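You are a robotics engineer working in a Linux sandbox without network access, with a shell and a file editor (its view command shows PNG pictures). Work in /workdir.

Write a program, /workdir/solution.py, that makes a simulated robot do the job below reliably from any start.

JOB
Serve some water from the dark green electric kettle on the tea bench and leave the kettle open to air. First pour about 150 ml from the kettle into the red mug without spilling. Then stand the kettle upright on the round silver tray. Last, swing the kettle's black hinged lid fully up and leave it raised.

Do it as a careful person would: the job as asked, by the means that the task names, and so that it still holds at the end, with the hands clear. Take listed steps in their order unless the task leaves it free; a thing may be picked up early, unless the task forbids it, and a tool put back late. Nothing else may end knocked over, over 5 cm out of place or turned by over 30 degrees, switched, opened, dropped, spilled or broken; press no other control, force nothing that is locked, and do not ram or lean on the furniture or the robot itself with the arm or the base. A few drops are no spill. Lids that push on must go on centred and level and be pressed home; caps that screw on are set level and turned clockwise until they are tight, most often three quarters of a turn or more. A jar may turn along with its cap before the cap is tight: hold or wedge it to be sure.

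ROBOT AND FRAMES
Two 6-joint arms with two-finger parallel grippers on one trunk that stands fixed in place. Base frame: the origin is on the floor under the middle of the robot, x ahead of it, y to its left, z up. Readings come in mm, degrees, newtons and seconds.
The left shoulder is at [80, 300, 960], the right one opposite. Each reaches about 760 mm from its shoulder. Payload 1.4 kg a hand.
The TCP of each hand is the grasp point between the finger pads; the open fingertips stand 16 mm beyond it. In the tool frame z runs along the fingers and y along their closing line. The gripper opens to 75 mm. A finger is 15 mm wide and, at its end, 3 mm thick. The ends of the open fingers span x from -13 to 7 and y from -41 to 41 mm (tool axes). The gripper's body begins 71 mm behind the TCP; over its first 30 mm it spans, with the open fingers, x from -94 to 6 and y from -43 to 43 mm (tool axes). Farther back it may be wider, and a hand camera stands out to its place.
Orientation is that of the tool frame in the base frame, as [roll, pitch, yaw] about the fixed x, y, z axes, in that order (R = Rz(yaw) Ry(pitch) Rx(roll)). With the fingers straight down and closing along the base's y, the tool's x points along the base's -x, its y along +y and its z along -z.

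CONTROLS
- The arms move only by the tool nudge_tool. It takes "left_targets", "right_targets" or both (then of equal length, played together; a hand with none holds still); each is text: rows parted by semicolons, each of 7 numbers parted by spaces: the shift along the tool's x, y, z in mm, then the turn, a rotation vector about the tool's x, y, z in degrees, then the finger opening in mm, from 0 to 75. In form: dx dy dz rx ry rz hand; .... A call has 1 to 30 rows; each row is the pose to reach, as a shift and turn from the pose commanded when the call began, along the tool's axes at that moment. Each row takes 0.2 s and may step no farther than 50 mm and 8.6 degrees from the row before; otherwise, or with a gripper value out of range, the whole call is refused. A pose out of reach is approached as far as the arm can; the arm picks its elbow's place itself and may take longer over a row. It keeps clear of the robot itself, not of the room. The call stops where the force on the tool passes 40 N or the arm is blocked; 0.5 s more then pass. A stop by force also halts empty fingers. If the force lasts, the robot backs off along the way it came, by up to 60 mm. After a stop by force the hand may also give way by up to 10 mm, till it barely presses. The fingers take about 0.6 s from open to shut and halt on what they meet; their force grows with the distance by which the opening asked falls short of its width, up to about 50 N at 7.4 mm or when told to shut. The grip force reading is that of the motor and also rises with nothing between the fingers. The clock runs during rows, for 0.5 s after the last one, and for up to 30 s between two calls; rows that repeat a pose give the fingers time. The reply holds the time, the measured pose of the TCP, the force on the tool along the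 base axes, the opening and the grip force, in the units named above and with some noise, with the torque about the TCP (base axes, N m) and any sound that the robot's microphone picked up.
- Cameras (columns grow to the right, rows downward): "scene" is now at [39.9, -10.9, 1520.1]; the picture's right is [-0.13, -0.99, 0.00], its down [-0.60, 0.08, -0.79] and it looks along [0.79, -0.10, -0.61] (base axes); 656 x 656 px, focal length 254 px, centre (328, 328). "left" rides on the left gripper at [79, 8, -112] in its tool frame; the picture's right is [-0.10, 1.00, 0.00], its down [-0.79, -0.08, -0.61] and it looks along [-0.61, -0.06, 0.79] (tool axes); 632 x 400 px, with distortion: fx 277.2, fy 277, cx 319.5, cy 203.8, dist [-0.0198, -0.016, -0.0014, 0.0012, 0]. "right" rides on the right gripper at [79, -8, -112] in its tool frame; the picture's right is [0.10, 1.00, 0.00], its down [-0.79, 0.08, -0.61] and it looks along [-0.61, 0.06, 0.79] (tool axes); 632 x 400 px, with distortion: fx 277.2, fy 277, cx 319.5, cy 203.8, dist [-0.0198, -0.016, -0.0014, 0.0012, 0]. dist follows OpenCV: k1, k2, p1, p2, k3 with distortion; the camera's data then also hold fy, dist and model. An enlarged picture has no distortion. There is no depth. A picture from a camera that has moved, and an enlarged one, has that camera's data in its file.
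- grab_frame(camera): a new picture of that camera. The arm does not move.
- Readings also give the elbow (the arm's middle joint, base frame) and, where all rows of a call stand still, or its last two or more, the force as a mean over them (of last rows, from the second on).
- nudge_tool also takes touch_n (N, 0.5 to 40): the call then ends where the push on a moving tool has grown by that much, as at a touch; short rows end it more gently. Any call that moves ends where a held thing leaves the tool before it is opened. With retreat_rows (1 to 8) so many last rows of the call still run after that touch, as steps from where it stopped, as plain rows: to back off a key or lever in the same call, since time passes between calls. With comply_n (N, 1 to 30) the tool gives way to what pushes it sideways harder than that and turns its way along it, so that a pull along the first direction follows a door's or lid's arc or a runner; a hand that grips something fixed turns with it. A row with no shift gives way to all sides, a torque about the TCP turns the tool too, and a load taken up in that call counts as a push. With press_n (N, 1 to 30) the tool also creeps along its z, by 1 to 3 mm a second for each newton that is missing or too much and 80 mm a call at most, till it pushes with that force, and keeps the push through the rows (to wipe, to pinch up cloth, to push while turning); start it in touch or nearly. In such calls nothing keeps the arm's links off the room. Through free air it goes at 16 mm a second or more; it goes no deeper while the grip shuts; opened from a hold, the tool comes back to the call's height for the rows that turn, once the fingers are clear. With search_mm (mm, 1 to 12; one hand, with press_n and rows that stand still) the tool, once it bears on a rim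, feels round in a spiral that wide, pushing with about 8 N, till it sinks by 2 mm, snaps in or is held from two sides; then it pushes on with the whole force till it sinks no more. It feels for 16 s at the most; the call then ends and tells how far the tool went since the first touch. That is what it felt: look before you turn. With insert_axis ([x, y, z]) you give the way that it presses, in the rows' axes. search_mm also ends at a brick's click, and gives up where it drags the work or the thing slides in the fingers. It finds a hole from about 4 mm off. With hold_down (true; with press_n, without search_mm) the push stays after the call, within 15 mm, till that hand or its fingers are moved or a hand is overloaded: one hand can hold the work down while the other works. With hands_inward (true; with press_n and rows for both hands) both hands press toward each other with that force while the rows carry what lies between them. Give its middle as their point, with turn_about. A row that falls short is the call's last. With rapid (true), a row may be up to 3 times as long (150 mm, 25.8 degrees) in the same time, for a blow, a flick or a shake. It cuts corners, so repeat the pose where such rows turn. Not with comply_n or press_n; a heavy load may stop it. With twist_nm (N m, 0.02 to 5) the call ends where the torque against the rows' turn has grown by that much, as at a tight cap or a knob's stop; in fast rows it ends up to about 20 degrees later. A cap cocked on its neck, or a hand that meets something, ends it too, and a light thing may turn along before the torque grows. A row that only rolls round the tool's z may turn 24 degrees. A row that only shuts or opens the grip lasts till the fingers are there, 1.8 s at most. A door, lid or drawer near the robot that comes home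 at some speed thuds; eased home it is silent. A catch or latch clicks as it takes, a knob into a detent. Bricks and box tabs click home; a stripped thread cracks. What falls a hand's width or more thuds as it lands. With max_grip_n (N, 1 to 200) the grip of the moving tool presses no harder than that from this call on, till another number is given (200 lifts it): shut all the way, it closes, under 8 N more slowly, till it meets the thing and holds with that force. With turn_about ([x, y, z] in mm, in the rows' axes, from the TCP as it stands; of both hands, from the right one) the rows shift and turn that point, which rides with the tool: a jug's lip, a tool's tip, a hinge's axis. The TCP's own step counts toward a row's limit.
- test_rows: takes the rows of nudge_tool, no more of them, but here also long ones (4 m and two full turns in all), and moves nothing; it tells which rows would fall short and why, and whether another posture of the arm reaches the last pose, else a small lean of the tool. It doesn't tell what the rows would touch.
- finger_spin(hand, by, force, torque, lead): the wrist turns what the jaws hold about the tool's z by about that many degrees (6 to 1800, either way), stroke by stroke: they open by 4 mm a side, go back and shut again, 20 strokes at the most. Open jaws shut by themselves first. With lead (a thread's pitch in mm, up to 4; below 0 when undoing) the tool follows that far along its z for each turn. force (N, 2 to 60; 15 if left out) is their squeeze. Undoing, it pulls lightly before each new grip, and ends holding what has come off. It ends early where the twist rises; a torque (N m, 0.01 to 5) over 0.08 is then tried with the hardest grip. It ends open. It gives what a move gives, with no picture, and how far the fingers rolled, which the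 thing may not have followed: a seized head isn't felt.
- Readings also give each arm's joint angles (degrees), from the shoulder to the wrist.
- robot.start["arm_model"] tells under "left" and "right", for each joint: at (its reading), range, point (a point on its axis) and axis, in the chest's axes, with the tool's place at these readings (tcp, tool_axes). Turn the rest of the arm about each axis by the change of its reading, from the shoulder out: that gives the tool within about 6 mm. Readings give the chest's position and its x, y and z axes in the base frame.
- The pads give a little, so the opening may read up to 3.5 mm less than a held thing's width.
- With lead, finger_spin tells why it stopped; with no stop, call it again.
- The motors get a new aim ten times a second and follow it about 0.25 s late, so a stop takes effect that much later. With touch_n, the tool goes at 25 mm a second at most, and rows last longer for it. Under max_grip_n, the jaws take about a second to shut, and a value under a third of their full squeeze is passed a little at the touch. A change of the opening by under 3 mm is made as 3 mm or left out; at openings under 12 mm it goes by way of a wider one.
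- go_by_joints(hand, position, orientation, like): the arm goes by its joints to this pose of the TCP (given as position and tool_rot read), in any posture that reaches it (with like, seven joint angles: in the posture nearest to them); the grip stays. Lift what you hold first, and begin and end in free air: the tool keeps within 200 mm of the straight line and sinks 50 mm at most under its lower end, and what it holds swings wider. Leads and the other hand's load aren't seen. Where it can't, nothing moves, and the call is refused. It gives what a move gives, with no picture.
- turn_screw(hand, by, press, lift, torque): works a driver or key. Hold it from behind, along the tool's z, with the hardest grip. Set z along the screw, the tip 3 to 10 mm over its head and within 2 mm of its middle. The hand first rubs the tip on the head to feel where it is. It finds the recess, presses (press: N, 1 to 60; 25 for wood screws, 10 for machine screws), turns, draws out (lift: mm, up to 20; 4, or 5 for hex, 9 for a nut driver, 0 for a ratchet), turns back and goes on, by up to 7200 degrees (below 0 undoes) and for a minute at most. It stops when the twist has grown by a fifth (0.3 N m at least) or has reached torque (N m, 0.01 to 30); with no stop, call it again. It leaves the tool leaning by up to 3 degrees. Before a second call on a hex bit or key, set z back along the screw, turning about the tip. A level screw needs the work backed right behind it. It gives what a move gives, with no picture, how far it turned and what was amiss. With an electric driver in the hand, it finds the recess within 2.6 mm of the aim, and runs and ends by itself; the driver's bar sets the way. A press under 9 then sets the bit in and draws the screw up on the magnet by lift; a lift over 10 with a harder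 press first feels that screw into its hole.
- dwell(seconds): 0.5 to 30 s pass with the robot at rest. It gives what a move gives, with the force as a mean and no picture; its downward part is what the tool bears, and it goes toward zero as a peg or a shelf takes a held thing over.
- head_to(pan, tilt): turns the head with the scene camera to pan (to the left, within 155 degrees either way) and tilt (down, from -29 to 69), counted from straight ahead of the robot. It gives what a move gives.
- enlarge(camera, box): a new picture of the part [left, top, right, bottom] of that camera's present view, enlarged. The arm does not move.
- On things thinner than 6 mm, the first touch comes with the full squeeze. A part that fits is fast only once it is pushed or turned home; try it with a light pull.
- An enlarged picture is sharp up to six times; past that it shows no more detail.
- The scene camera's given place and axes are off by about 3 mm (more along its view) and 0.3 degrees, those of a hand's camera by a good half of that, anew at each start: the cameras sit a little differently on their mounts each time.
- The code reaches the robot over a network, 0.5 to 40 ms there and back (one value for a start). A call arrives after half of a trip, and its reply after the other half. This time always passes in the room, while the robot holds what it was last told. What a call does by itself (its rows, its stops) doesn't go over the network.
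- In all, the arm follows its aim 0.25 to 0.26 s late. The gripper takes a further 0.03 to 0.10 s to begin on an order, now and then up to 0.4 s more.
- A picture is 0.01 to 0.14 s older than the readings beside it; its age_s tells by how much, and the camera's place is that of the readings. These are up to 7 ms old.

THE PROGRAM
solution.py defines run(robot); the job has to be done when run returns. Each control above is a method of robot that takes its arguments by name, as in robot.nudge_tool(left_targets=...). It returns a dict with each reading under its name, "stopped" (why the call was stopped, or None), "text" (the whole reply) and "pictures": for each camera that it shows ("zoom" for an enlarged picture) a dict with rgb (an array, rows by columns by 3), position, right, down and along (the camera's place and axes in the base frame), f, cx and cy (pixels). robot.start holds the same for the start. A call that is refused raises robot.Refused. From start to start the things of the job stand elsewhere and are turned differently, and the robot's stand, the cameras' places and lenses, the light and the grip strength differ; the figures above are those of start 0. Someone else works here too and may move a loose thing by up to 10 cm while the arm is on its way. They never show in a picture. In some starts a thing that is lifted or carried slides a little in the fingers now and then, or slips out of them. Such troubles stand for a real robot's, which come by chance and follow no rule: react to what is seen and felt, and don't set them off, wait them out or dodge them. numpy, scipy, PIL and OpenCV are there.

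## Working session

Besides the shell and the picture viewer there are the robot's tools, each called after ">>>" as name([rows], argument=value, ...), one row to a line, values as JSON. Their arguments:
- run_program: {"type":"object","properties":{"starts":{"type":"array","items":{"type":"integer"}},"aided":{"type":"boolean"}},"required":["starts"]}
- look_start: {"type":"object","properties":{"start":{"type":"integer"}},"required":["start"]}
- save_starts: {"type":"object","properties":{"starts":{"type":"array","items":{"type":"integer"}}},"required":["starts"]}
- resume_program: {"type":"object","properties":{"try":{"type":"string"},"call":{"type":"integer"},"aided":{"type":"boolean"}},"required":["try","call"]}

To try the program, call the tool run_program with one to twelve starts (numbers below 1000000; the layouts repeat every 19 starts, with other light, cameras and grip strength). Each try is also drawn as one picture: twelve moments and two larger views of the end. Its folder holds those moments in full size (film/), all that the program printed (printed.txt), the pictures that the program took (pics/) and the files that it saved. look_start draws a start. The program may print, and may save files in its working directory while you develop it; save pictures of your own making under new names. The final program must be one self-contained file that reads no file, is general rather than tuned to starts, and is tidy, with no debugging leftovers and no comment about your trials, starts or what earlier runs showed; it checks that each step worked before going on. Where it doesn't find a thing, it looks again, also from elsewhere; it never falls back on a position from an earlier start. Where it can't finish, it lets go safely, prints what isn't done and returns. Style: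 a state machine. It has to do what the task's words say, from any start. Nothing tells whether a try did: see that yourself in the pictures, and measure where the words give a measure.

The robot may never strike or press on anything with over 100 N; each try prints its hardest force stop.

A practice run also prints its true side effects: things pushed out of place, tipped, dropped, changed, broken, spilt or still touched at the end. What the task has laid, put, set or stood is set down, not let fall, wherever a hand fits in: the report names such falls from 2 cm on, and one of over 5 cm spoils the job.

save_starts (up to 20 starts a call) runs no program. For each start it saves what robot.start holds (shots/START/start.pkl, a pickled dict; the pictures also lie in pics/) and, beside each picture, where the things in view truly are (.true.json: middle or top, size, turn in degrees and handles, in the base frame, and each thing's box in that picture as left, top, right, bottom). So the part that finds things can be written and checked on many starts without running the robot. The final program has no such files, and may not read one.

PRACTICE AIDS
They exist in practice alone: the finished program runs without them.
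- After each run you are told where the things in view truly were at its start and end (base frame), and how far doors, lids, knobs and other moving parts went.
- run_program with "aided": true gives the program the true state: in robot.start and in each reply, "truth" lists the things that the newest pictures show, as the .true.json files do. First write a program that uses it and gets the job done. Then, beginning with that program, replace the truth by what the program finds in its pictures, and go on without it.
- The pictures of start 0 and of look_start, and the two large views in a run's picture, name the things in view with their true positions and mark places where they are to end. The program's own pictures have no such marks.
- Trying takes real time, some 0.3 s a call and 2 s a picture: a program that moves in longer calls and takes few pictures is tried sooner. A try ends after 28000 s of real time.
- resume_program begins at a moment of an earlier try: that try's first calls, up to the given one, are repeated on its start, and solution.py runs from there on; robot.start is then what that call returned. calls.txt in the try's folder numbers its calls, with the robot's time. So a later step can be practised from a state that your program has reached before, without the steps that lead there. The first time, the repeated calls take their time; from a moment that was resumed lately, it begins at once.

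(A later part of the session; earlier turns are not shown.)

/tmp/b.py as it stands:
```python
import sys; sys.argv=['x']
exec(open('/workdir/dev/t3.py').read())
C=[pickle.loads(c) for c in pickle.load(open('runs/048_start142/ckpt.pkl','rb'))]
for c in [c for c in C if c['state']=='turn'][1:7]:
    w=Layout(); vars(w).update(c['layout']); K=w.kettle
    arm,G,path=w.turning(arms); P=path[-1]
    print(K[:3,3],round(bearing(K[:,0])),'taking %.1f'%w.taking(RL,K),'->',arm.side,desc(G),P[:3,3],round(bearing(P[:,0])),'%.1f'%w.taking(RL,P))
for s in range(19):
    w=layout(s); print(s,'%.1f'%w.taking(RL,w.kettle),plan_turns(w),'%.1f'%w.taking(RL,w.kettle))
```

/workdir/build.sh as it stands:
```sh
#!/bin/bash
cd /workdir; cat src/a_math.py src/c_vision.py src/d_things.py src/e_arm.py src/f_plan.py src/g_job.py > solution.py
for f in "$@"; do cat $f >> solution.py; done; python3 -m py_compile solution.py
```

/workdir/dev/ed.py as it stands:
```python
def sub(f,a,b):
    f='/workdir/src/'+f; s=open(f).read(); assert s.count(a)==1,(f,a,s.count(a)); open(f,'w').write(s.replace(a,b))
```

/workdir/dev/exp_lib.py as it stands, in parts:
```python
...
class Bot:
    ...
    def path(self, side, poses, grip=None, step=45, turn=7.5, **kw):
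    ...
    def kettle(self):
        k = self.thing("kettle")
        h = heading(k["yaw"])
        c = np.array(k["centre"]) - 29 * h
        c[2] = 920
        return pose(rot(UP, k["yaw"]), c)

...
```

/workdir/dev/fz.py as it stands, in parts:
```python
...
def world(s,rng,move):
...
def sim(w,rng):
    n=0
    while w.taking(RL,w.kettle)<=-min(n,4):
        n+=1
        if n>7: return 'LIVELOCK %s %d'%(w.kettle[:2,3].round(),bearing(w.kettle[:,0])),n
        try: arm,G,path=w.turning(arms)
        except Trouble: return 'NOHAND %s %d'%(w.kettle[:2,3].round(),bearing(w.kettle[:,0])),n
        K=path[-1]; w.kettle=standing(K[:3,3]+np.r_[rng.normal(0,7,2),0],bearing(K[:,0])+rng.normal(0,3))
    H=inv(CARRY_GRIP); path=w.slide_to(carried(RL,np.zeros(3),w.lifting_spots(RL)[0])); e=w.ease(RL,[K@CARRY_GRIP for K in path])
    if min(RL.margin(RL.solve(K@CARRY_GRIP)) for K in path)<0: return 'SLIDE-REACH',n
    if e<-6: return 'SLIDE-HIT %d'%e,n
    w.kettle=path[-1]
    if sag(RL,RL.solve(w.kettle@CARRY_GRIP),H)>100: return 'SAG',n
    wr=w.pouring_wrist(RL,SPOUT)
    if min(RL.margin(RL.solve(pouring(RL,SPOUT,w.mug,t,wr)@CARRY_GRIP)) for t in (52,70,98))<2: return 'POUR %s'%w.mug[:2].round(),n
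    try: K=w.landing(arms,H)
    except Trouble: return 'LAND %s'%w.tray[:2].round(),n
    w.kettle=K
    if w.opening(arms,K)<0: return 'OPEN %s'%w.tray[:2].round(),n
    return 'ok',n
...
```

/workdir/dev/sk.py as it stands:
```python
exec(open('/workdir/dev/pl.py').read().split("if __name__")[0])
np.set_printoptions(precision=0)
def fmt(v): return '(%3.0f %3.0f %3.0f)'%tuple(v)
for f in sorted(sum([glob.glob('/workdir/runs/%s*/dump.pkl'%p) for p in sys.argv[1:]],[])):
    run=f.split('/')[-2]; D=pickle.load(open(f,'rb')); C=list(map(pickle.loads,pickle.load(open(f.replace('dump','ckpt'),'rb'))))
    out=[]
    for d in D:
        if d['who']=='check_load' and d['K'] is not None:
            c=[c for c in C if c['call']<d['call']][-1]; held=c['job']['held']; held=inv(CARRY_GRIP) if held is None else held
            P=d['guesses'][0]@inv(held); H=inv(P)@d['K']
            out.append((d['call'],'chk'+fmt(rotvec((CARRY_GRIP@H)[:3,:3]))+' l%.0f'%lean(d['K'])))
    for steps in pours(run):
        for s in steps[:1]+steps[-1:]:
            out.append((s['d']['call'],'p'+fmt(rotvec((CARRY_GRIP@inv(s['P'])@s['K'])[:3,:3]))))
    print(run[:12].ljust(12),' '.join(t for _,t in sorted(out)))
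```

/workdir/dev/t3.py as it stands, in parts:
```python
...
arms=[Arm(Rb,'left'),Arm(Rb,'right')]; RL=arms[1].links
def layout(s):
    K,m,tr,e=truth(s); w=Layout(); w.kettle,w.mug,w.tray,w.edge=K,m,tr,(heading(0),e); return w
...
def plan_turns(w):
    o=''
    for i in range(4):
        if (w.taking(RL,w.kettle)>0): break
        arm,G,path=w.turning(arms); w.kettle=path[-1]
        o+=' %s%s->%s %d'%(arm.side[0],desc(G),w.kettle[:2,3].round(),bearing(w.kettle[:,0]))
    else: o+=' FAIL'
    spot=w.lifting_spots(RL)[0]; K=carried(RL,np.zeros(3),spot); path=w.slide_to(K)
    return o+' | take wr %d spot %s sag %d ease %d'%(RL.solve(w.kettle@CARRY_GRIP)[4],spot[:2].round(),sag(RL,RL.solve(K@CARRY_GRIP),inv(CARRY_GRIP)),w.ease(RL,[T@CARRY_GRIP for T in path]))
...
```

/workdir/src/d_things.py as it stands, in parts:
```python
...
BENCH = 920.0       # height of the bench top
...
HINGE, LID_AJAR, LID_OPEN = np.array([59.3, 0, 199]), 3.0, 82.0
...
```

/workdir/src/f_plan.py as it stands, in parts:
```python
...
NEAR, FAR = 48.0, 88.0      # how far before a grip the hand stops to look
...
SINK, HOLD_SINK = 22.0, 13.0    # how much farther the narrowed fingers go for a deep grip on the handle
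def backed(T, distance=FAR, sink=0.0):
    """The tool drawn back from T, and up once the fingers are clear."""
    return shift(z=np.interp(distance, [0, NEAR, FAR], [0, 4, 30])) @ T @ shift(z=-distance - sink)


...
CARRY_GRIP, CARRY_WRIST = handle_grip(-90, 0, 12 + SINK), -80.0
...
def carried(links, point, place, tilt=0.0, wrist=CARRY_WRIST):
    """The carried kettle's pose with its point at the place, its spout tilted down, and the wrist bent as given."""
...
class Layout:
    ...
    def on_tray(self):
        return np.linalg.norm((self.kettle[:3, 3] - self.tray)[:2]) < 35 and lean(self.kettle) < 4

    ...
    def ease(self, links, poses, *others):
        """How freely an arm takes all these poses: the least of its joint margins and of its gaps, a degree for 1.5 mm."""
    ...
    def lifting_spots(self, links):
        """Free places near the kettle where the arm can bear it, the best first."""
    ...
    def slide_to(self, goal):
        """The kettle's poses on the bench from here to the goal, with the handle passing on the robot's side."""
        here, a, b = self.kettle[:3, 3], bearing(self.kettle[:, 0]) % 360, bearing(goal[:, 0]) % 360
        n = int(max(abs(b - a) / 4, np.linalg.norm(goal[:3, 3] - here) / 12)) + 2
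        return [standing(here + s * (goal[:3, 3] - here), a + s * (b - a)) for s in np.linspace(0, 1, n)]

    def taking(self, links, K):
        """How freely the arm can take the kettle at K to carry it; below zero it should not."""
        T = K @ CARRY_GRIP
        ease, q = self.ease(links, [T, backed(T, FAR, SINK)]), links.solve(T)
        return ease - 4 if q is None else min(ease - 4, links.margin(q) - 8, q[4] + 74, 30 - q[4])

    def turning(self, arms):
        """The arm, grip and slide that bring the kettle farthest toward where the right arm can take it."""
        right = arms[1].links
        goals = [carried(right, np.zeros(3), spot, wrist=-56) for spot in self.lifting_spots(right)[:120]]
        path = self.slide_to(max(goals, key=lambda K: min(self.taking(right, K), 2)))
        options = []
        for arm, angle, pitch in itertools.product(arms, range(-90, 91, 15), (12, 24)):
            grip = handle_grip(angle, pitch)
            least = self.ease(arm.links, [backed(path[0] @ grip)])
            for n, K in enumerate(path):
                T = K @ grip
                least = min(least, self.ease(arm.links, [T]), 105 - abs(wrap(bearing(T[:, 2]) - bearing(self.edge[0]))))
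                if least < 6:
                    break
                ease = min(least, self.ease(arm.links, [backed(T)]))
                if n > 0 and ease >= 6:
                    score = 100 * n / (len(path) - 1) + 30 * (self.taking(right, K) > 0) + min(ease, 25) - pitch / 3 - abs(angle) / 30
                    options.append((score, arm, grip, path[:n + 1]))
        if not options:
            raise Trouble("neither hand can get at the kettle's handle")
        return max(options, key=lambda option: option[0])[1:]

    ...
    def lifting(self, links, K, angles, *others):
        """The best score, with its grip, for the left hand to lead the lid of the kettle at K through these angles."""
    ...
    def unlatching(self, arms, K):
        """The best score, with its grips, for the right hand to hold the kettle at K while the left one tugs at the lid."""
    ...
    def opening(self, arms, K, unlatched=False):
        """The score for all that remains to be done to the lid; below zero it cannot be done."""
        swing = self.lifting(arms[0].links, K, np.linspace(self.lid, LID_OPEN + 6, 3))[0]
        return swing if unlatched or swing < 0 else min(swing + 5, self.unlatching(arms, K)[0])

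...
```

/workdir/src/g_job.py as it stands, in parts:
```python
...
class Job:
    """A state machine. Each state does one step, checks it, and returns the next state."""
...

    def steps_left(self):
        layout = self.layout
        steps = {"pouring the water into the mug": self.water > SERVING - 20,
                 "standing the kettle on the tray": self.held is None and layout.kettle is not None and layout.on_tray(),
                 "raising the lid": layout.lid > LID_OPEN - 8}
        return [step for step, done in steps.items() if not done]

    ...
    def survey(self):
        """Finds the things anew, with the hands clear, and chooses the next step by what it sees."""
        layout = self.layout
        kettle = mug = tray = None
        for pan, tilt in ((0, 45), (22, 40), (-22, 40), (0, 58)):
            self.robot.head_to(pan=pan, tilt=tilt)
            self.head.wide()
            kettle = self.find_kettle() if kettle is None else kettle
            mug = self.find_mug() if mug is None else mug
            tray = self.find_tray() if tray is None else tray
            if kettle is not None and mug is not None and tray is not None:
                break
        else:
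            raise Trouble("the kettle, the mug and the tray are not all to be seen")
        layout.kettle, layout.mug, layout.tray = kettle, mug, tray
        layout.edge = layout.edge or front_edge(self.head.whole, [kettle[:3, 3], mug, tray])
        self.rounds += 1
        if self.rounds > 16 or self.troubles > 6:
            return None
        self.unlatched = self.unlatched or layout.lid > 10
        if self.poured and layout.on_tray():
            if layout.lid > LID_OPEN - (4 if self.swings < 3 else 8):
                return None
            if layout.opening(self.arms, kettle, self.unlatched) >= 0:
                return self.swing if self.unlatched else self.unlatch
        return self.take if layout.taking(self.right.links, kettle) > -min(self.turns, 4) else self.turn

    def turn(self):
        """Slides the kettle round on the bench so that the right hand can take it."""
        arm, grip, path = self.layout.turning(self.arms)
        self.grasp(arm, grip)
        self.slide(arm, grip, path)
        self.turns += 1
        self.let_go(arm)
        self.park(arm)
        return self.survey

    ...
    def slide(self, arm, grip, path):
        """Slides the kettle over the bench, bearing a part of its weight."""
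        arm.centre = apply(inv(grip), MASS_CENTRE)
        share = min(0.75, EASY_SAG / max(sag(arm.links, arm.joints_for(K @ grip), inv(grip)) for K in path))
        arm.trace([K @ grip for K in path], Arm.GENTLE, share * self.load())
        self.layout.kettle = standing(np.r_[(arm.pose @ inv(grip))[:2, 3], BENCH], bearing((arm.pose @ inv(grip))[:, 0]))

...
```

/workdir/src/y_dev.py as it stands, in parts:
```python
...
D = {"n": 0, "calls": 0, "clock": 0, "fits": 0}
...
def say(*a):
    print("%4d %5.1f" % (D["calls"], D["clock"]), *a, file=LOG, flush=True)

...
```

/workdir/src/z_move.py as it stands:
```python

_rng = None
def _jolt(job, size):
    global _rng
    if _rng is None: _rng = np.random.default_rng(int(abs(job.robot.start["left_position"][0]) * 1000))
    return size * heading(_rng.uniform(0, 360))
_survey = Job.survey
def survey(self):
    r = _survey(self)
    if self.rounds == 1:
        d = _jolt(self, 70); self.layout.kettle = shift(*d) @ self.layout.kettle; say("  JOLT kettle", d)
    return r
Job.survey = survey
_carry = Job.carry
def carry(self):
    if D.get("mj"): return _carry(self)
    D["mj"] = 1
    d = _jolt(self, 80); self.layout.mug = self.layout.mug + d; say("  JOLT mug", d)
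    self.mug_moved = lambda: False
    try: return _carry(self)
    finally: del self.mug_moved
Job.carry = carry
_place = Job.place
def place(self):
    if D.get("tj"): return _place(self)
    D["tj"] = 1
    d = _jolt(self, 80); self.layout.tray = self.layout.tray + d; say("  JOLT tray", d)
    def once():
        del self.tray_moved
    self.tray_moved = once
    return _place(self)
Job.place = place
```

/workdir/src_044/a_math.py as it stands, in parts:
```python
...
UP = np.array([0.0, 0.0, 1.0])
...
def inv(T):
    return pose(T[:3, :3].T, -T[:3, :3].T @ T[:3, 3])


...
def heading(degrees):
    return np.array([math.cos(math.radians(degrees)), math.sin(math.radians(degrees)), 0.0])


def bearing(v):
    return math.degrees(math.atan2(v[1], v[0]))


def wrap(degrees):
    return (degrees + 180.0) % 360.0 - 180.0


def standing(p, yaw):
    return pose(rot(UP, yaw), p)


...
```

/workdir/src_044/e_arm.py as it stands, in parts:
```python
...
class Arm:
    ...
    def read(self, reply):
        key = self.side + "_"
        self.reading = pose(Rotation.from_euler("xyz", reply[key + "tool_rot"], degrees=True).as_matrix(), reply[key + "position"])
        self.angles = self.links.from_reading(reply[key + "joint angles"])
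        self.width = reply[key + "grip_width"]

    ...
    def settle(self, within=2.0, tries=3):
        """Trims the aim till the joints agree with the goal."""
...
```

```bash
cd /workdir && python3 - <<'E'
exec(open('dev/ed.py').read())
sub('f_plan.py','min(self.taking(right, K), 2)','min(self.taking(right, K), 7)')
sub('g_job.py','''        self.slide(arm, grip, path)
        self.turns += 1
''','''        self.slide(arm, grip, path)
        arm.settle(8, 1)
        self.turns += 1
''')
E
python3 /tmp/b.py | cut -c1-150
python3 - <<'E'
s=open('/workdir/dev/fz.py').read()
s=s.replace("K=path[-1]; w.kettle=standing(K[:3,3]+np.r_[rng.normal(0,7,2),0],bearing(K[:,0])+rng.normal(0,3))",
"K=path[-1]; d=K[:3,3]-w.kettle[:3,3]; L=np.linalg.norm(d)+1e-6; a=wrap(bearing(K[:,0])-bearing(w.kettle[:,0])); w.kettle=standing(K[:3,3]-d/L*min(L,16)+bias+np.r_[rng.normal(0,2,2),0],bearing(K[:,0])-np.clip(a,-4,4)+rng.normal(0,1))")
s=s.replace("    n=0\n","    n=0; bias=np.r_[rng.normal(0,5,2),0]\n")
open('/workdir/dev/fz.py','w').write(s)
E
(python3 dev/fz.py n 8; python3 dev/fz.py 1 8) > /tmp/f_n.txt 2>&1 & (python3 dev/fz.py 0 8;  python3 dev/fz.py 2 8) > /tmp/f_0.txt 2>&1; wait; cat /tmp/f_n.txt /tmp/f_0.txt
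```

```text
[442.9 222.6 920. ] 91 taking -103.0 -> left (61,25) [440.1 225.5 920. ] 143 -103.0
[440.4 222.9 920.4] 143 taking -103.0 -> right (61,13) [434.9 222.9 920.4] -146 -103.0
[427.9 212.7 920.5] -146 taking -103.0 -> right (-15,27) [427.9 222.7 920.5] -87 7.3
[458.5 192.4 919.8] -96 taking -2.3 -> right (-15,15) [438.5 242.4 919.8] -87 9.3
[456.7 209.9 920.1] -91 taking -2.7 -> right (-15,15) [436.7 239.9 920.1] -87 9.3
[453.9 211.7 920.4] -90 taking -2.3 -> right (-15,15) [433.9 231.7 920.4] -87 8.1
0 -103.0  l(-76,25)->[533.  84.] -103 | take wr -55 spot [533.  84.] sag 81 ease 7 9.4
1 8.2  | take wr -44 spot [440. 158.] sag 79 ease 7 8.2
2 9.4  | take wr -46 spot [537. 136.] sag 86 ease 7 9.4
3 -103.0  l(-61,25)->[534. 216.] -95 | take wr -56 spot [534. 216.] sag 96 ease 7 9.4
4 -103.0  l(30,14)->[473. 150.] 165 r(30,14)->[447. 150.] -127 r(-15,15)->[437. 150.] -91 | take wr -56 spot [437. 150.] sag 77 ease 8 9.4
5 -103.0  r(0,15)->[435. 135.] -92 | take wr -55 spot [435. 135.] sag 76 ease 8 9.4
6 8.2  | take wr -52 spot [390. 208.] sag 80 ease 8 8.2
7 -103.0  l(-45,14)->[536. 158.] -107 | take wr -67 spot [536. 148.] sag 88 ease 7 3.8
8 -103.0  r(45,14)->[451. 193.] -143 l(-91,12)->[441. 133.] -93 | take wr -56 spot [441. 133.] sag 76 ease 8 9.4
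9 -103.0  l(61,13)->[441. 221.] 138 r(76,13)->[441. 225.] -174 r(15,15)->[441. 233.] -99 l(-91,12)->[441. 233.] -87 FAIL | take wr -55 spot [441. 213.
10 -103.0  r(0,15)->[491. 102.] -98 | take wr -55 spot [491. 102.] sag 78 ease 7 9.4
11 8.2  | take wr -40 spot [460. 108.] sag 75 ease 7 8.2
12 -103.0  l(-61,13)->[537.  84.] -103 | take wr -56 spot [537.  84.] sag 81 ease 7 9.4
13 9.4  | take wr -44 spot [440. 118.] sag 74 ease 7 9.4
14 5.4  | take wr -65 spot [385. 166.] sag 75 ease 8 5.4
15 -103.0  r(0,15)->[442. 154.] -92 | take wr -56 spot [442. 154.] sag 78 ease 7 9.4
16 8.2  | take wr -44 spot [440. 158.] sag 79 ease 7 8.2
17 -103.0  r(30,14)->[411. 184.] -127 r(-30,14)->[391. 164.] -87 | take wr -55 spot [391. 164.] sag 75 ease 8 9.4
18 -103.0  l(-30,14)->[544. 217.] -118 r(-30,14)->[534. 217.] -95 | take wr -55 spot [534. 217.] sag 96 ease 7 9.4
None {'ok': 152} turns [56 50 30 13  3]
3 4 POUR [ 693. -167.] 1
6 0 OPEN [504.  -9.] 0
9 4 OPEN [436. -22.] 4
14 2 LAND [425. -87.] 0
14 7 LAND [423. -88.] 0
15 2 OPEN [551. -65.] 1
17 0 OPEN [500. -67.] 2
1 {'ok': 145, 'POUR': 1, 'OPEN': 4, 'LAND': 2} turns [55 55 26 12  4]
0 {'ok': 152} turns [42 58 36 13  2  1]
0 1 OPEN [ 622. -177.] 1
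0 7 OPEN [ 619. -181.] 1
8 1 OPEN [ 575. -121.] 2
11 3 OPEN [ 607. -191.] 0
12 0 OPEN [ 658. -166.] 1
12 2 OPEN [ 671. -125.] 1
12 4 OPEN [ 678. -125.] 1
12 6 OPEN [ 644. -159.] 1
12 7 OPEN [ 665. -121.] 1
14 3 OPEN [ 471. -136.] 0
14 6 OPEN [ 473. -136.] 0
15 4 OPEN [ 604. -122.] 1
17 4 OPEN [ 523. -111.] 2
2 {'ok': 139, 'OPEN': 13} turns [45 65 26 13  3]
```

```bash
cd /workdir && cat > /tmp/c.py <<'E'
import sys; sys.argv=['x']
exec(open('/workdir/dev/fz.py').read())
LL=arms[0].links
for move,cases in ((1,[(6,0),(9,4),(14,2),(14,7),(15,2),(17,0)]),(2,[(0,1),(8,1),(11,3),(12,0),(12,2),(12,4),(14,3),(15,4),(17,4)])):
  for s,t in cases:
    rng=np.random.default_rng([s,t]); w=world(s,rng,move); w.kettle=standing(w.tray+4*UP,-120)
    away=w.tray-LL.base; place=w.tray+4*UP-np.clip(np.linalg.norm(away)-670,0,15)*heading(bearing(away))
    o=''
    for yaw in range(-170,-79,10):
        K=standing(place,yaw); T=K@CARRY_GRIP
        o+=' %d:%d/%d/%d'%(yaw,w.ease(RL,[T,backed(T,FAR,SINK)]),w.lifting(LL,K,(0,44,88))[0],w.unlatching(arms,K)[0])
    print(move,s,t,'mug-tray',(w.mug-w.tray)[:2].round(),'far %.0f'%np.linalg.norm(away),o)
E
python3 /tmp/c.py
```

```text
1 6 0 mug-tray [ -49. -186.] far 543  -170:-99/8/-99 -160:-99/14/19 -150:-99/16/23 -140:-110/16/24 -130:-108/16/22 -120:-116/16/18 -110:8/16/-99 -100:-9/16/-99 -90:-25/15/-99 -80:-27/13/-99
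1 9 4 mug-tray [ -13. -185.] far 497  -170:-99/16/-99 -160:-107/16/-99 -150:-115/16/21 -140:-121/16/24 -130:-125/16/25 -120:-121/16/19 -110:1/16/-99 -100:7/16/-99 -90:-8/14/-99 -80:-25/-45/-99
1 14 2 mug-tray [ -74. -181.] far 534  -170:-115/16/-99 -160:-121/16/-99 -150:-125/16/21 -140:-129/16/24 -130:-123/16/20 -120:-127/16/-99 -110:-2/16/-99 -100:-17/16/-99 -90:-30/12/-99 -80:-26/-144/-99
1 14 7 mug-tray [ -70. -168.] far 532  -170:-115/16/-99 -160:-121/16/-99 -150:-125/16/21 -140:-129/16/19 -130:-123/16/-99 -120:-127/16/-99 -110:-9/16/-99 -100:-25/15/-99 -90:-24/11/-99 -80:-31/-144/-99
1 15 2 mug-tray [-110. -161.] far 614  -170:-99/10/15 -160:-99/15/21 -150:-103/16/23 -140:-101/16/19 -130:-112/16/-99 -120:-6/16/-99 -110:-23/16/-99 -100:-27/13/-99 -90:-25/-144/-99 -80:-28/-144/-99
1 17 0 mug-tray [ -74. -159.] far 574  -170:-99/12/12 -160:-107/16/21 -150:-115/16/21 -140:-120/16/13 -130:-117/16/-99 -120:1/16/-99 -110:-16/16/-99 -100:-30/14/-99 -90:-30/12/-99 -80:-36/-144/-99
2 0 1 mug-tray [ -26. -192.] far 738  -170:-99/-144/-137 -160:-99/-144/-135 -150:-96/-51/-45 -140:0/3/18 -130:13/-144/18 -120:16/-144/-50 -110:12/-144/-137 -100:12/-144/-140 -90:-3/-144/-99 -80:-20/-144/-99
2 8 1 mug-tray [ -88. -168.] far 667  -170:-99/-51/-46 -160:-99/5/13 -150:-109/11/20 -140:-109/13/16 -130:4/14/-99 -120:3/13/-99 -110:-12/-144/-99 -100:-26/-144/-99 -90:-24/-144/-99 -80:-25/-144/-99
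2 11 3 mug-tray [ -86. -197.] far 736  -170:-99/-144/-137 -160:-105/-144/-135 -150:-104/4/-38 -140:0/5/21 -130:14/-144/19 -120:16/-144/-48 -110:13/-144/-135 -100:-3/-144/-99 -90:-18/-144/-99 -80:-21/-144/-99
2 12 0 mug-tray [ -46. -246.] far 759  -170:-99/-144/-137 -160:-99/-144/-134 -150:-99/-144/-133 -140:1/-144/-132 -130:15/-144/-132 -120:16/-144/-132 -110:16/-144/-132 -100:16/-144/-132 -90:16/-144/-134 -80:5/-144/-99
2 12 2 mug-tray [ -55. -283.] far 745  -170:-99/-144/-137 -160:-99/-144/-135 -150:-99/-144/-134 -140:-1/-144/-132 -130:11/-144/-45 -120:16/-144/-132 -110:16/-144/-132 -100:16/-144/-132 -90:16/-144/-132 -80:0/-144/-99
2 12 4 mug-tray [ -55. -289.] far 751  -170:-99/-144/-137 -160:-99/-144/-135 -150:-99/-144/-134 -140:-1/-144/-132 -130:12/-144/-132 -120:16/-144/-132 -110:16/-144/-132 -100:16/-144/-132 -90:16/-144/-132 -80:0/-144/-99
2 14 3 mug-tray [ -57. -179.] far 601  -170:-117/16/-99 -160:-122/16/21 -150:-126/16/24 -140:-121/16/25 -130:-125/16/18 -120:5/16/-99 -110:1/14/-99 -100:-16/-50/-99 -90:-28/-144/-99 -80:-25/-144/-99
2 15 4 mug-tray [-111. -158.] far 690  -170:-99/-49/-44 -160:-99/12/20 -150:-102/14/23 -140:-104/14/18 -130:5/14/-99 -120:1/13/-99 -110:-16/-144/-99 -100:-31/-144/-99 -90:-26/-144/-99 -80:-29/-144/-99
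2 17 4 mug-tray [ -44. -165.] far 620  -170:-100/-49/-44 -160:-111/5/11 -150:-117/12/19 -140:-114/13/21 -130:-120/15/-99 -120:5/16/-99 -110:1/13/-99 -100:-15/-54/-99 -90:-28/-144/-99 -80:-31/-144/-99
```

```bash
cd /workdir && python3 - <<'E'
exec(open('dev/ed.py').read())
s=open('src/f_plan.py').read()
a=s.index('    def turning(self, arms):'); b=s.index('        options = []',a)
s=s[:a]+'''    def turn_for_taking(self, arms):
        right = arms[1].links
        goals = [carried(right, np.zeros(3), spot, wrist=-56) for spot in self.lifting_spots(right)[:120]]
        return self.turning(arms, goals, lambda K: min(self.taking(right, K), 7))

    def turn_for_opening(self, arms):
        goals = [standing(self.kettle[:3, 3], yaw) for yaw in range(-175, -89, 5)]
        return self.turning(arms, goals, partial(self.opening, arms))

    def turning(self, arms, goals, merit):
        """The arm, grip and slide that bring the kettle farthest toward the goal of most merit."""
        path = self.slide_to(max(goals, key=merit))
        enough = [merit(K) > 0 for K in path]
'''+s[b:]
open('src/f_plan.py','w').write(s)
sub('f_plan.py','30 * (self.taking(right, K) > 0)','30 * enough[n]')
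sub('g_job.py','''        if self.poured and layout.on_tray():
            if layout.lid > LID_OPEN - (4 if self.swings < 3 else 8):
                return None
            if layout.opening(self.arms, kettle, self.unlatched) >= 0:
                return self.swing if self.unlatched else self.unlatch
        return self.take if layout.taking(self.right.links, kettle) > -min(self.turns, 4) else self.turn
''','''        if not self.served():
            return self.take if layout.taking(self.right.links, kettle) > -min(self.turns, 4) else self.turn
        if layout.lid > LID_OPEN - (4 if self.swings < 3 else 8):
            return None
        if layout.opening(self.arms, kettle, self.unlatched) < 0:
            return self.turn
        return self.swing if self.unlatched else self.unlatch
''')
sub('g_job.py','''        """Slides the kettle round on the bench so that the right hand can take it."""
        arm, grip, path = self.layout.turning(self.arms)
''','''        """Slides the kettle round where it stands, so that the hands can do the next step."""
        plan = self.layout.turn_for_opening if self.served() else self.layout.turn_for_taking
        arm, grip, path = plan(self.arms)
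''')
sub('g_job.py','''    def steps_left(self):
''','''    def served(self):
        return self.poured and self.layout.on_tray()

    def steps_left(self):
''')
sub('g_job.py','''standing(np.r_[(arm.pose @ inv(grip))[:2, 3], BENCH], bearing((arm.pose @ inv(grip))[:, 0]))''','''standing(np.r_[K[:2, 3], path[-1][2, 3]], bearing(K[:, 0]))''')
sub('g_job.py','''        self.layout.kettle = standing(np.r_[K[:2''','''        K = arm.pose @ inv(grip)
        self.layout.kettle = standing(np.r_[K[:2''')
s=open('dev/fz.py').read()
s=s.replace('w.turning(arms)','w.turn_for_taking(arms)').replace("    if w.opening(arms,K)<0: return","""    for _ in range(2):
        if w.opening(arms,K)<0:
            try: w.kettle=K=w.turn_for_opening(arms)[2][-1]
            except Trouble: break
    if w.opening(arms,K)<0: return""")
open('dev/fz.py','w').write(s)
E
sed -i 's/w\.turning(arms)/w.turn_for_taking(arms)/' dev/t3.py
python3 dev/fz.py 1 8 > /tmp/f_n.txt 2>&1 & python3 dev/fz.py 2 8 > /tmp/f_0.txt 2>&1; wait; cat /tmp/f_n.txt /tmp/f_0.txt
```

```text
3 4 POUR [ 693. -167.] 1
14 2 LAND [425. -87.] 0
14 7 LAND [423. -88.] 0
1 {'ok': 149, 'POUR': 1, 'LAND': 2} turns [55 55 26 12  4]
0 7 OPEN [ 619. -181.] 1
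12 0 OPEN [ 658. -166.] 1
12 2 OPEN [ 671. -125.] 1
12 4 OPEN [ 678. -125.] 1
12 6 OPEN [ 644. -159.] 1
12 7 OPEN [ 665. -121.] 1
2 {'ok': 146, 'OPEN': 6} turns [45 65 26 13  3]
```

```bash
cd /workdir && python3 - <<'E'
s=open('src/z_move.py').read()
a=s.index('_carry = Job.carry')
s=s[:a]+'''_mm, _tm = Job.mug_moved, Job.tray_moved
def mug_moved(self):
    if D.get("mj"): return _mm(self)
    D["mj"] = 1; d = _jolt(self, 80); self.layout.mug = self.layout.mug + d; say("  JOLT mug", d)
def tray_moved(self):
    if D.get("tj"): return _tm(self)
    D["tj"] = 1; d = _jolt(self, 60); self.layout.tray = self.layout.tray + d; say("  JOLT tray", d)
Job.mug_moved, Job.tray_moved = mug_moved, tray_moved
'''
open('src/z_move.py','w').write(s)
E
./build.sh src/y_dev.py src/z_move.py
```

```text
(no output)
```

>>> run_program(starts=[134,137,140,142], aided=true)

```text
start 134: the program ran to its end; ended at 366 s after 224 calls; force stops 0; side effects: none; picture: runs/049_start134/film.png
truly, at the start (base frame, mm): kettle middle [550.0, 149.0, 1018.0], turned -90.0 degrees; mug middle [531.0, -308.0, 969.0], turned 104.0 degrees; serving tray top [550.0, -60.0, 922.0], turned 0.0 degrees; kettle lid middle [551.0, 177.0, 1119.0], turned to -0.0 degrees (shut 0.0, open 82.0); kettle switch middle [453.0, 125.0, 942.0], turned to -0.0 degrees (shut 0.0, open 14.0); saucer middle [670.0, 280.0, 928.0], turned -115.0 degrees; spoons drawer middle [528.0, 121.0, 764.0], slid to 0.0 (shut 0.0, open 336.0); tokens drawer middle [528.0, -330.0, 764.0], slid to 0.0 (shut 0.0, open 336.0); tea glass middle [660.0, -380.0, 966.0], turned 150.0 degrees; serving tray middle [550.0, -60.0, 930.0], turned 0.0 degrees
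truly, at the end (base frame, mm): kettle middle [530.0, -86.0, 1022.0], turned -121.0 degrees; mug middle [531.0, -308.0, 969.0], turned 104.0 degrees; serving tray top [550.0, -60.0, 922.0], turned 0.0 degrees; kettle lid middle [520.0, -106.0, 1180.0], turned to 82.0 degrees (shut 0.0, open 82.0)
truly, parts that move: kettle lid turns from 0 (shut) to 82 (open) degrees: -0 at the start, -0 to 82 on the way, 82 at the end; kettle switch turns from 0 (shut) to 14 (open) degrees: -0 at the start, -0 to -0 on the way, 0 at the end; spoons drawer slides from 0 (shut) to 336 (open) mm: 0 at the start, 0 to 0 on the way, 0 at the end; tokens drawer slides from 0 (shut) to 336 (open) mm: 0 at the start, 0 to 0 on the way, 0 at the end; sugar plunger slides from 0 (shut) to 12 (open) mm: -0 at the start, -0 to -0 on the way, -0 at the end; coffee plunger slides from 0 (shut) to 12 (open) mm: -0 at the start, -0 to -0 on the way, -0 at the end; coffee plate dial turns from 0 (shut) to 160 (open) degrees: 0 at the start, 0 to 0 on the way, 0 at the end; tea plunger slides from 0 (shut) to 12 (open) mm: -0 at the start, -0 to -0 on the way, -0 at the end
Trouble in take: the kettle is not where it was
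Done: about 153 ml poured.

start 137: the program ran to its end; ended at 465 s after 283 calls; force stops 0; side effects: none; picture: runs/049_start137/film.png
truly, at the start (base frame, mm): kettle middle [502.0, 183.0, 1018.0], turned 91.0 degrees; mug middle [565.0, -303.0, 969.0], turned -91.0 degrees; serving tray top [550.0, -60.0, 922.0], turned 0.0 degrees; kettle lid middle [501.0, 155.0, 1119.0], turned to -0.0 degrees (shut 0.0, open 82.0); saucer middle [670.0, 280.0, 928.0], turned -115.0 degrees; spoons drawer middle [528.0, 121.0, 764.0], slid to 0.0 (shut 0.0, open 336.0); tokens drawer middle [528.0, -330.0, 764.0], slid to 0.0 (shut 0.0, open 336.0); tea glass middle [660.0, -380.0, 966.0], turned 150.0 degrees; serving tray middle [550.0, -60.0, 930.0], turned 0.0 degrees
truly, at the end (base frame, mm): kettle middle [533.0, -85.0, 1022.0], turned -117.0 degrees; mug middle [565.0, -303.0, 969.0], turned -91.0 degrees; serving tray top [551.0, -61.0, 922.0], turned 0.0 degrees; kettle lid middle [524.0, -105.0, 1180.0], turned to 81.9 degrees (shut 0.0, open 82.0)
truly, parts that move: kettle lid turns from 0 (shut) to 82 (open) degrees: -0 at the start, -0 to 82 on the way, 81.9 at the end; spoons drawer slides from 0 (shut) to 336 (open) mm: 0 at the start, 0 to 0 on the way, 0 at the end; tokens drawer slides from 0 (shut) to 336 (open) mm: 0 at the start, 0 to 0 on the way, 0 at the end; coffee plate dial turns from 0 (shut) to 160 (open) degrees: 0 at the start, 0 to 0 on the way, 0 at the end; gas knob turns from 0 (shut) to 160 (open) degrees: 0 at the start, 0 to 0 on the way, 0 at the end; kettle switch turns from 0 (shut) to 14 (open) degrees: 0 at the start, 0 to 0 on the way, 0 at the end; sugar plunger slides from 0 (shut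) to 12 (open) mm: -0 at the start, -0 to -0 on the way, -0 at the end; tea plunger slides from 0 (shut) to 12 (open) mm: -0 at the start, -0 to -0 on the way, -0 at the end
Trouble in turn: the kettle is not where it was
Done: about 146 ml poured.

start 140: the program ran to its end; ended at 394 s after 240 calls; force stops 0; side effects: none; picture: runs/049_start140/film.png
truly, at the start (base frame, mm): kettle middle [525.0, 274.0, 1018.0], turned -178.0 degrees; mug middle [599.0, -282.0, 969.0], turned 17.0 degrees; serving tray top [650.0, -60.0, 922.0], turned 0.0 degrees; kettle lid middle [553.0, 274.0, 1119.0], turned to -0.0 degrees (shut 0.0, open 82.0); kettle switch middle [497.0, 370.0, 942.0], turned to -0.0 degrees (shut 0.0, open 14.0); tokens drawer middle [628.0, -330.0, 764.0], slid to 0.0 (shut 0.0, open 336.0); spoons drawer middle [628.0, 121.0, 764.0], slid to 0.0 (shut 0.0, open 336.0); saucer middle [770.0, 280.0, 928.0], turned -115.0 degrees; serving tray middle [650.0, -60.0, 930.0], turned 0.0 degrees
truly, at the end (base frame, mm): kettle middle [623.0, -81.0, 1022.0], turned -129.0 degrees; mug middle [599.0, -282.0, 969.0], turned 17.0 degrees; kettle lid middle [609.0, -98.0, 1180.0], turned to 81.9 degrees (shut 0.0, open 82.0)
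truly, parts that move: kettle lid turns from 0 (shut) to 82 (open) degrees: -0 at the start, -0 to 81.9 on the way, 81.9 at the end; kettle switch turns from 0 (shut) to 14 (open) degrees: -0 at the start, -0 to -0 on the way, 0 at the end; tokens drawer slides from 0 (shut) to 336 (open) mm: 0 at the start, 0 to 0 on the way, 0 at the end; spoons drawer slides from 0 (shut) to 336 (open) mm: 0 at the start, 0 to 0 on the way, 0 at the end; sugar plunger slides from 0 (shut) to 12 (open) mm: -0 at the start, -0 to -0 on the way, -0 at the end; coffee plunger slides from 0 (shut) to 12 (open) mm: -0 at the start, -0 to -0 on the way, -0 at the end; tea plunger slides from 0 (shut) to 12 (open) mm: -0 at the start, -0 to -0 on the way, -0 at the end
Trouble in turn: the kettle is not where it was
Done: about 150 ml poured.

start 142: the program ran to its end; ended at 509 s after 321 calls; force stops 0; side effects: none; picture: runs/049_start142/film.png
truly, at the start (base frame, mm): kettle middle [443.0, 250.0, 1018.0], turned 92.0 degrees; mug middle [485.0, -245.0, 969.0], turned 179.0 degrees; serving tray top [438.0, -21.0, 922.0], turned 100.0 degrees; kettle lid middle [443.0, 222.0, 1119.0], turned to -0.0 degrees (shut 0.0, open 82.0); kettle switch middle [539.0, 277.0, 942.0], turned to -0.0 degrees (shut 0.0, open 14.0); saucer middle [670.0, 280.0, 928.0], turned -115.0 degrees; tokens drawer middle [528.0, -330.0, 764.0], slid to 0.0 (shut 0.0, open 336.0); serving tray middle [438.0, -21.0, 930.0], turned 100.0 degrees; spoons drawer middle [528.0, 121.0, 764.0], slid to 0.0 (shut 0.0, open 336.0); tea glass middle [660.0, -380.0, 966.0], turned 150.0 degrees
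truly, at the end (base frame, mm): kettle middle [436.0, -52.0, 1022.0], turned -94.0 degrees; mug middle [485.0, -245.0, 969.0], turned 178.0 degrees; serving tray top [438.0, -21.0, 922.0], turned 100.0 degrees; kettle lid middle [435.0, -74.0, 1180.0], turned to 82.0 degrees (shut 0.0, open 82.0)
truly, parts that move: kettle lid turns from 0 (shut) to 82 (open) degrees: -0 at the start, -0 to 82 on the way, 82 at the end; kettle switch turns from 0 (shut) to 14 (open) degrees: -0 at the start, -0 to -0 on the way, 0 at the end; tokens drawer slides from 0 (shut) to 336 (open) mm: 0 at the start, 0 to 0 on the way, 0 at the end; spoons drawer slides from 0 (shut) to 336 (open) mm: 0 at the start, 0 to 0 on the way, 0 at the end; gas knob turns from 0 (shut) to 160 (open) degrees: 0 at the start, 0 to 0 on the way, 0 at the end; spark button slides from 0 (shut) to 4 (open) mm: -0 at the start, -0 to -0 on the way, -0 at the end; coffee plate dial turns from 0 (shut) to 160 (open) degrees: 0 at the start, 0 to 0 on the way, 0 at the end
Trouble in turn: the kettle is not where it was
Done: about 154 ml poured.
```

```bash
cd /workdir; ./sm 049; python3 dev/sk.py 049; ./lg 049_start142 "==|JOLT|Troub|STOP|heard" 120; grep -h -E "JOLT|STOP|heard" runs/049_start1{34,37,40}/log.txt
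```

```text
049_start134 L1 take reco take carr aim carr aim pour plac plac unla swin | pours 22 tilt 93.1 -16..-10 -2..3 123..147 | tugs 2 | minfit 0.52@13 line_up |  224 362.9 end trueK [544.8 -61.1 924. ] yaw -120 lean 0.0 lid 82.0
049_start137 L4 turn reco turn turn turn take carr aim carr aim pour plac plac unla swin | pours 21 tilt 94.0 -20..-13 0..2 124..147 | tugs 2 | minfit 0.51@10 line_up |  283 460.2 end trueK [546.1 -58.9 924. ] yaw -117 lean 0.2 lid 81.9
049_start140 L7 turn reco turn take carr aim carr aim pour plac plac unla swin | pours 21 tilt 94.1 -17..-11 -1..2 123..148 | tugs 1 | minfit 0.53@11 line_up |  240 391.0 end trueK [641.2 -58.9 923.8] yaw -130 lean 0.2 lid 81.9
049_start142 L9 turn reco turn turn turn turn take carr aim carr aim pour plac plac unla swin | pours 22 tilt 93.1 -17..-12 -1..2 120..151 | tugs 2 | minfit 0.52@10 line_up |  321 505.5 end trueK [437.6 -23.6 923.8] yaw -93 lean 0.2 lid 82.0
049_start134 chk( -3   0   2) l11 p( -6   1   1) p( -7   2   1) chk( -8   0  -3) l10 chk( -8   0  -3) l10
049_start137 chk(  0  -1   4) l12 p( -2   2   4) p( -2   2   5) chk( -5  -0   0) l12 chk( -4  -1   0) l12
049_start140 chk( -1   0   3) l17 p( -2   3   3) p( -2   3   3) chk( -2   1   2) l16 chk( -2   1   2) l15
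049_start142 chk( -0   0   8) l15 p( -1   1   8) p( -2   2   8) chk( -1   1   7) l10 chk( -1   1   7) l6
 0 0.0 == prepare trueK [443.6 221.1 920. ] yaw 92 lean 0.1 lid -0.0
 2 7.6 == survey trueK [443.6 221.1 920. ] yaw 92 lean 0.1 lid -0.0
 7 8.7 JOLT kettle [10.4 69.2 0. ]
 7 8.7 == turn trueK [443.6 221.1 920. ] yaw 92 lean 0.1 lid -0.0
 10 15.7 == recover trueK [443.6 221.1 920. ] yaw 92 lean 0.1 lid -0.0
 12 20.6 == survey trueK [443.6 221.1 920. ] yaw 92 lean 0.1 lid -0.0
 17 21.6 == turn trueK [443.6 221.1 920. ] yaw 92 lean 0.1 lid -0.0
 33 52.6 == survey trueK [441.7 224.5 920.1] yaw 143 lean 0.1 lid -0.0
 38 53.6 == turn trueK [441.7 224.5 920.1] yaw 143 lean 0.1 lid -0.0
 58 92.6 == survey trueK [448.4 216.1 920.1] yaw -174 lean 0.1 lid -0.0
 63 93.6 == turn trueK [448.4 216.1 920.1] yaw -174 lean 0.1 lid -0.0
 81 130.3 == survey trueK [454.2 183.9 920.1] yaw -114 lean 0.2 lid -0.0
 86 131.3 == turn trueK [454.2 183.9 920.1] yaw -114 lean 0.2 lid -0.0
 103 164.0 == survey trueK [437. 215.9 920. ] yaw -90 lean 0.1 lid -0.0
 108 165.0 == take trueK [437. 215.9 920. ] yaw -90 lean 0.1 lid -0.0
 127 197.0 == carry trueK [475.8 21.3 1063.6] yaw -110 lean 14.5 lid -0.0
 127 197.0 JOLT mug [-52.8 -60.1 0. ]
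 130 205.4 == aim trueK [233.3 -416.9 1108.7] yaw -141 lean 50.1 lid -0.0
 135 219.1 == carry trueK [232.8 -416.5 1108.1] yaw -141 lean 50.4 lid -0.0
 138 221.8 == aim trueK [301.1 -381. 1104.7] yaw -134 lean 50.4 lid -0.0
 147 231.9 == pour trueK [301.5 -381. 1105.3] yaw -134 lean 50.2 lid -0.0
 212 352.4 == place trueK [321.7 -373.4 1036.3] yaw -135 lean 50.3 lid -0.0
 212 352.4 JOLT tray [-2.4 -60. 0. ]
 216 358.8 == place trueK [423.2 -142.1 1087. ] yaw -107 lean 9.8 lid -0.0
 232 383.8 == survey trueK [438.2 -21.2 924. ] yaw -97 lean 0.1 lid -0.0
 237 384.8 == unlatch trueK [438.2 -21.2 924. ] yaw -97 lean 0.1 lid -0.0
 281 456.4 == survey trueK [438.2 -22.7 923.7] yaw -95 lean 0.2 lid 2.9
 286 457.4 == swing trueK [438.2 -22.7 923.7] yaw -95 lean 0.2 lid 2.9
 316 504.5 == survey trueK [437.6 -23.6 923.8] yaw -93 lean 0.2 lid 82.0
   7   8.6   JOLT kettle [ 64.3 -27.7   0. ]
  42  62.2   JOLT mug [65.3 46.2  0. ]
 125 218.5   JOLT tray [-48.1  35.8   0. ]
   7   8.7   JOLT kettle [ -1. -70.   0.]
 104 164.4   JOLT mug [ 77.9 -18.1   0. ]
 188 319.1   JOLT tray [52.8 28.5  0. ]
   7   8.6   JOLT kettle [-55.3 -42.9   0. ]
  63  99.2   JOLT mug [ 55.7 -57.4   0. ]
 144 251.6   JOLT tray [-28.3  52.9   0. ]
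```

View /workdir/runs/049_start142/film.png

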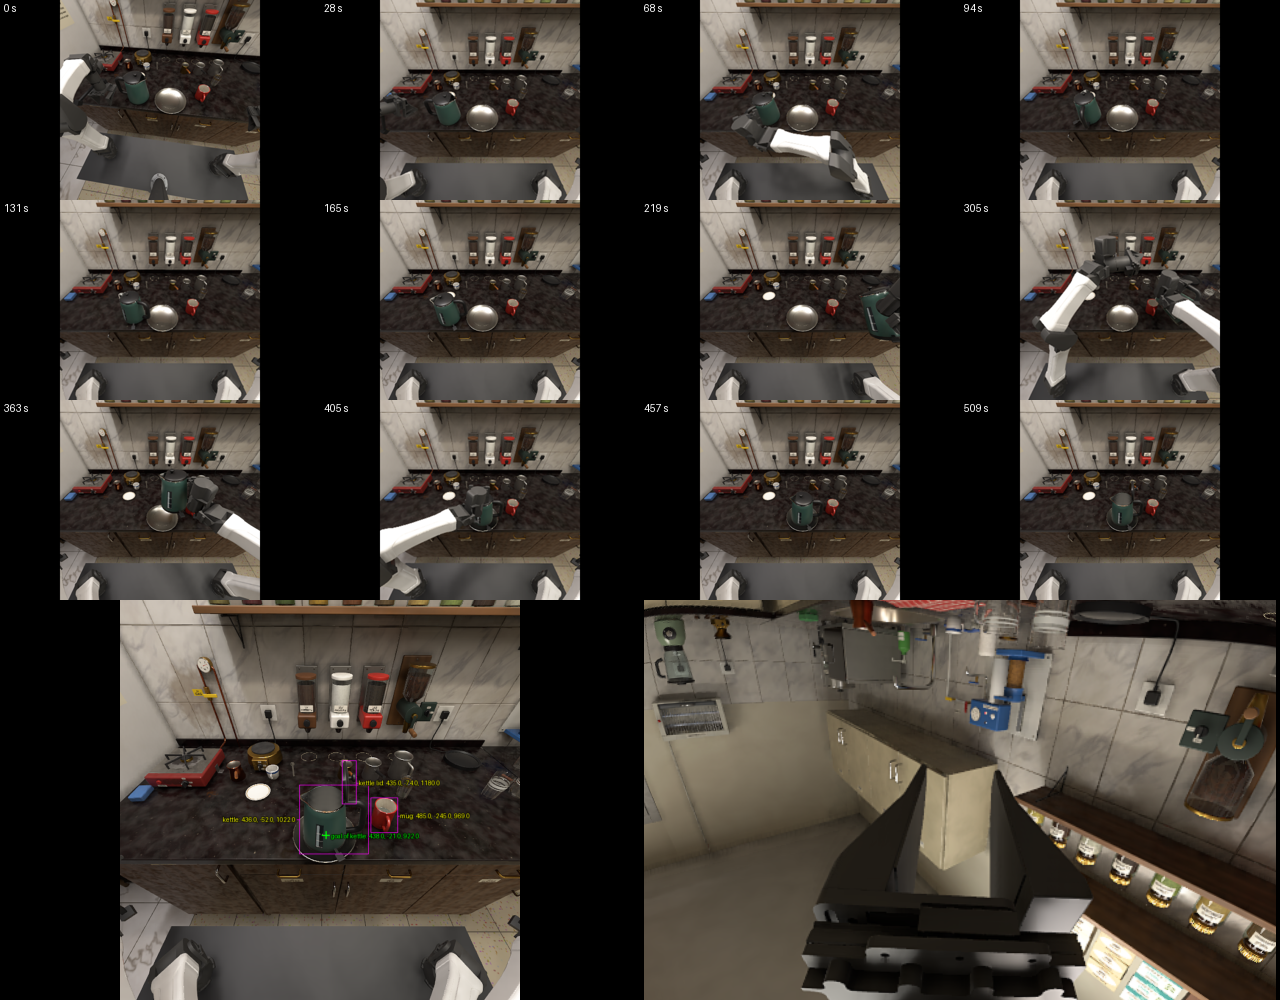

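```bash
cd /workdir && rm -rf src_049 && cp -r src src_049 && ./build.sh && wc -l solution.py && (python3 -m pyflakes solution.py 2>&1 | head); awk 'length>120{c++} length>130{print NR": "length} END{print c" lines >120"}' solution.py | tr '\n' ' '; python3 - <<'E'
import re,collections
s=open('/workdir/solution.py').read()
names=set(re.findall(r'def (\w+)',s))|set(re.findall(r'\b([A-Z][A-Z_]{2,})\b',s))|set(re.findall(r'self\.(\w+)',s))
print([n for n in names if len(re.findall(r'\b'+n+r'\b',s))<2])
E
awk 'length>124{print NR": "$0}' solution.py
```

```text
1489 solution.py
python3.13: No module named pyflakes
302: 136 340: 143 387: 135 542: 141 600: 131 645: 132 655: 131 720: 143 824: 133 946: 133 969: 132 992: 139 1003: 131 1451: 134 48 lines >120 ['CC_STAT_AREA', 'INTER_LINEAR', 'BORDER_REPLICATE']
174:         """How far beyond q the soft joints must be aimed for the tool to exert a force at a point of its own, and a couple."""
302:         step = sum(self.sample(self.cues, lines + a * along[:, None] - half) - self.sample(self.cues, lines + a * along[:, None] + half)
322:     """The pose near the guess that lays the model's outline on the view's edges: its evidence, the share found, and the pose."""
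340:                 at = np.arange(len(rows)), np.clip(np.rint((steps @ J.T + reach) / (offsets[1] - offsets[0])), 0, len(offsets) - 1).astype(int)
371: HANDLE = np.array([[x, 0, z] for x, z in [(64, 180.5), (99.5, 180.5), (110, 177), (118.5, 168.5), (122.5, 157.5), (127, 67.5),
387: MUG_BALLS = np.array([[0, 0, 62, 54], [0, 0, 28, 48]] + [[*point, 30] for point in ring(54, 50)[::8]])     # its handle may be anywhere
406:     handle = np.hypot(np.hypot(np.maximum(across, 0), np.maximum(up, 0)) + np.minimum(np.maximum(across, up), 0) - 23, y) < 11
513:     seen = (np.hypot(mouth[..., 0], mouth[..., 1]) < MUG_BORE - 1.8) & view.shows(wall.reshape(-1, 3)).reshape(wall.shape[:2])
542:         fits += [fit(view, model, T, spread([8, 8, 6], [0.5, 0.5, 4]), (12.0, 6.0, 3.0)) for T in poses[tops[np.argsort(-scores[tops])[:4]]]]
600:         self.reading = pose(Rotation.from_euler("xyz", reply[key + "tool_rot"], degrees=True).as_matrix(), reply[key + "position"])
645:         return np.clip(q + self.bias + self.trim + self.links.offset(q, load[:3], self.centre, load[3:]), Linkage.LOW, Linkage.HIGH)
655:         """Runs through the joint path at the pace, easing in and out. A load is taken up before the path, or given up after it."""
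714:             return all(gap_at(q) > min(35, *(there + 0.5 * np.abs(q - end).max() for end, there in ends)) for q in leg(a, b))
720:             vias = start + random.uniform(size=(400, 1)) * (goal - start) + random.normal(0, 25, (400, 6)) * random.uniform(0.2, 1.4, (400, 1))
824:     """The loads of the left hand, which pulls the knob of the kettle at K, and of the right one, which keeps the kettle standing."""
850:         """A function for the gap that balls leave to the others, the mug, the tray, the bench and all that stands at its back."""
856:             return min(room(balls, things), above.min() + 10, np.maximum(above - 250, back - depth).min(), (450 - depth).min())
876:         fits = (self.depth(ways[-1]) > min(82, self.depth(here) - 1)) & (self.depth(ways[-1]) < max(self.depth(here), 130) + 1)
946:             ease = min(self.ease(links, poses, *others), self.ease(links, [poses[0] @ LOOKOUT, backed(poses[0]), backed(poses[-1])]))
969:         """The best pose in which to set the kettle down at the place: as upright as the wrist can hold it, at a yaw that scores."""
972:             K = blend(standing(place, yaw - bearing(now[:, 0])) @ pose(now[:3, :3], np.zeros(3)), standing(place, yaw), share)
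977:                 options.append((score - 2 * lean(K) + 3 * min(ease, 6) - max(0, sag(links, links.solve(T), held) - 85) / 3, K))
992:         return self.touchdown(links, held, place, {yaw: 5 * (self.taking(links, standing(place, yaw)) > 0) for yaw in range(-175, -79, 5)})
1003:         """Joints from which the arm's camera looks steeply into the mug and sees the kettles' tops well beside its own fingers."""
1115:         self.slide(right, CARRY_GRIP, layout.slide_to(carried(right.links, np.zeros(3), layout.lifting_spots(right.links)[0])))
1146:         viewpoint = layout.viewpoint(left, [T @ self.held for T in tools[1:]], np.vstack([others, self.kettle_balls()]), aims)
1215:             nudge(self.robot, {arm: [arm.aim(arm.goal, tug(K, pull)[i]) for pull in pulls] for i, arm in enumerate(self.arms)})
1393:         self.right.trace([self.tipped(mug, t) for t in tilts], Arm.CREEP if tilt >= self.tipping else Arm.LOADED, self.load())
1451:         """Carries the kettle toward the goal, to the first (order 1) or last (-1) place where it is easy to bear, and looks at it."""
```

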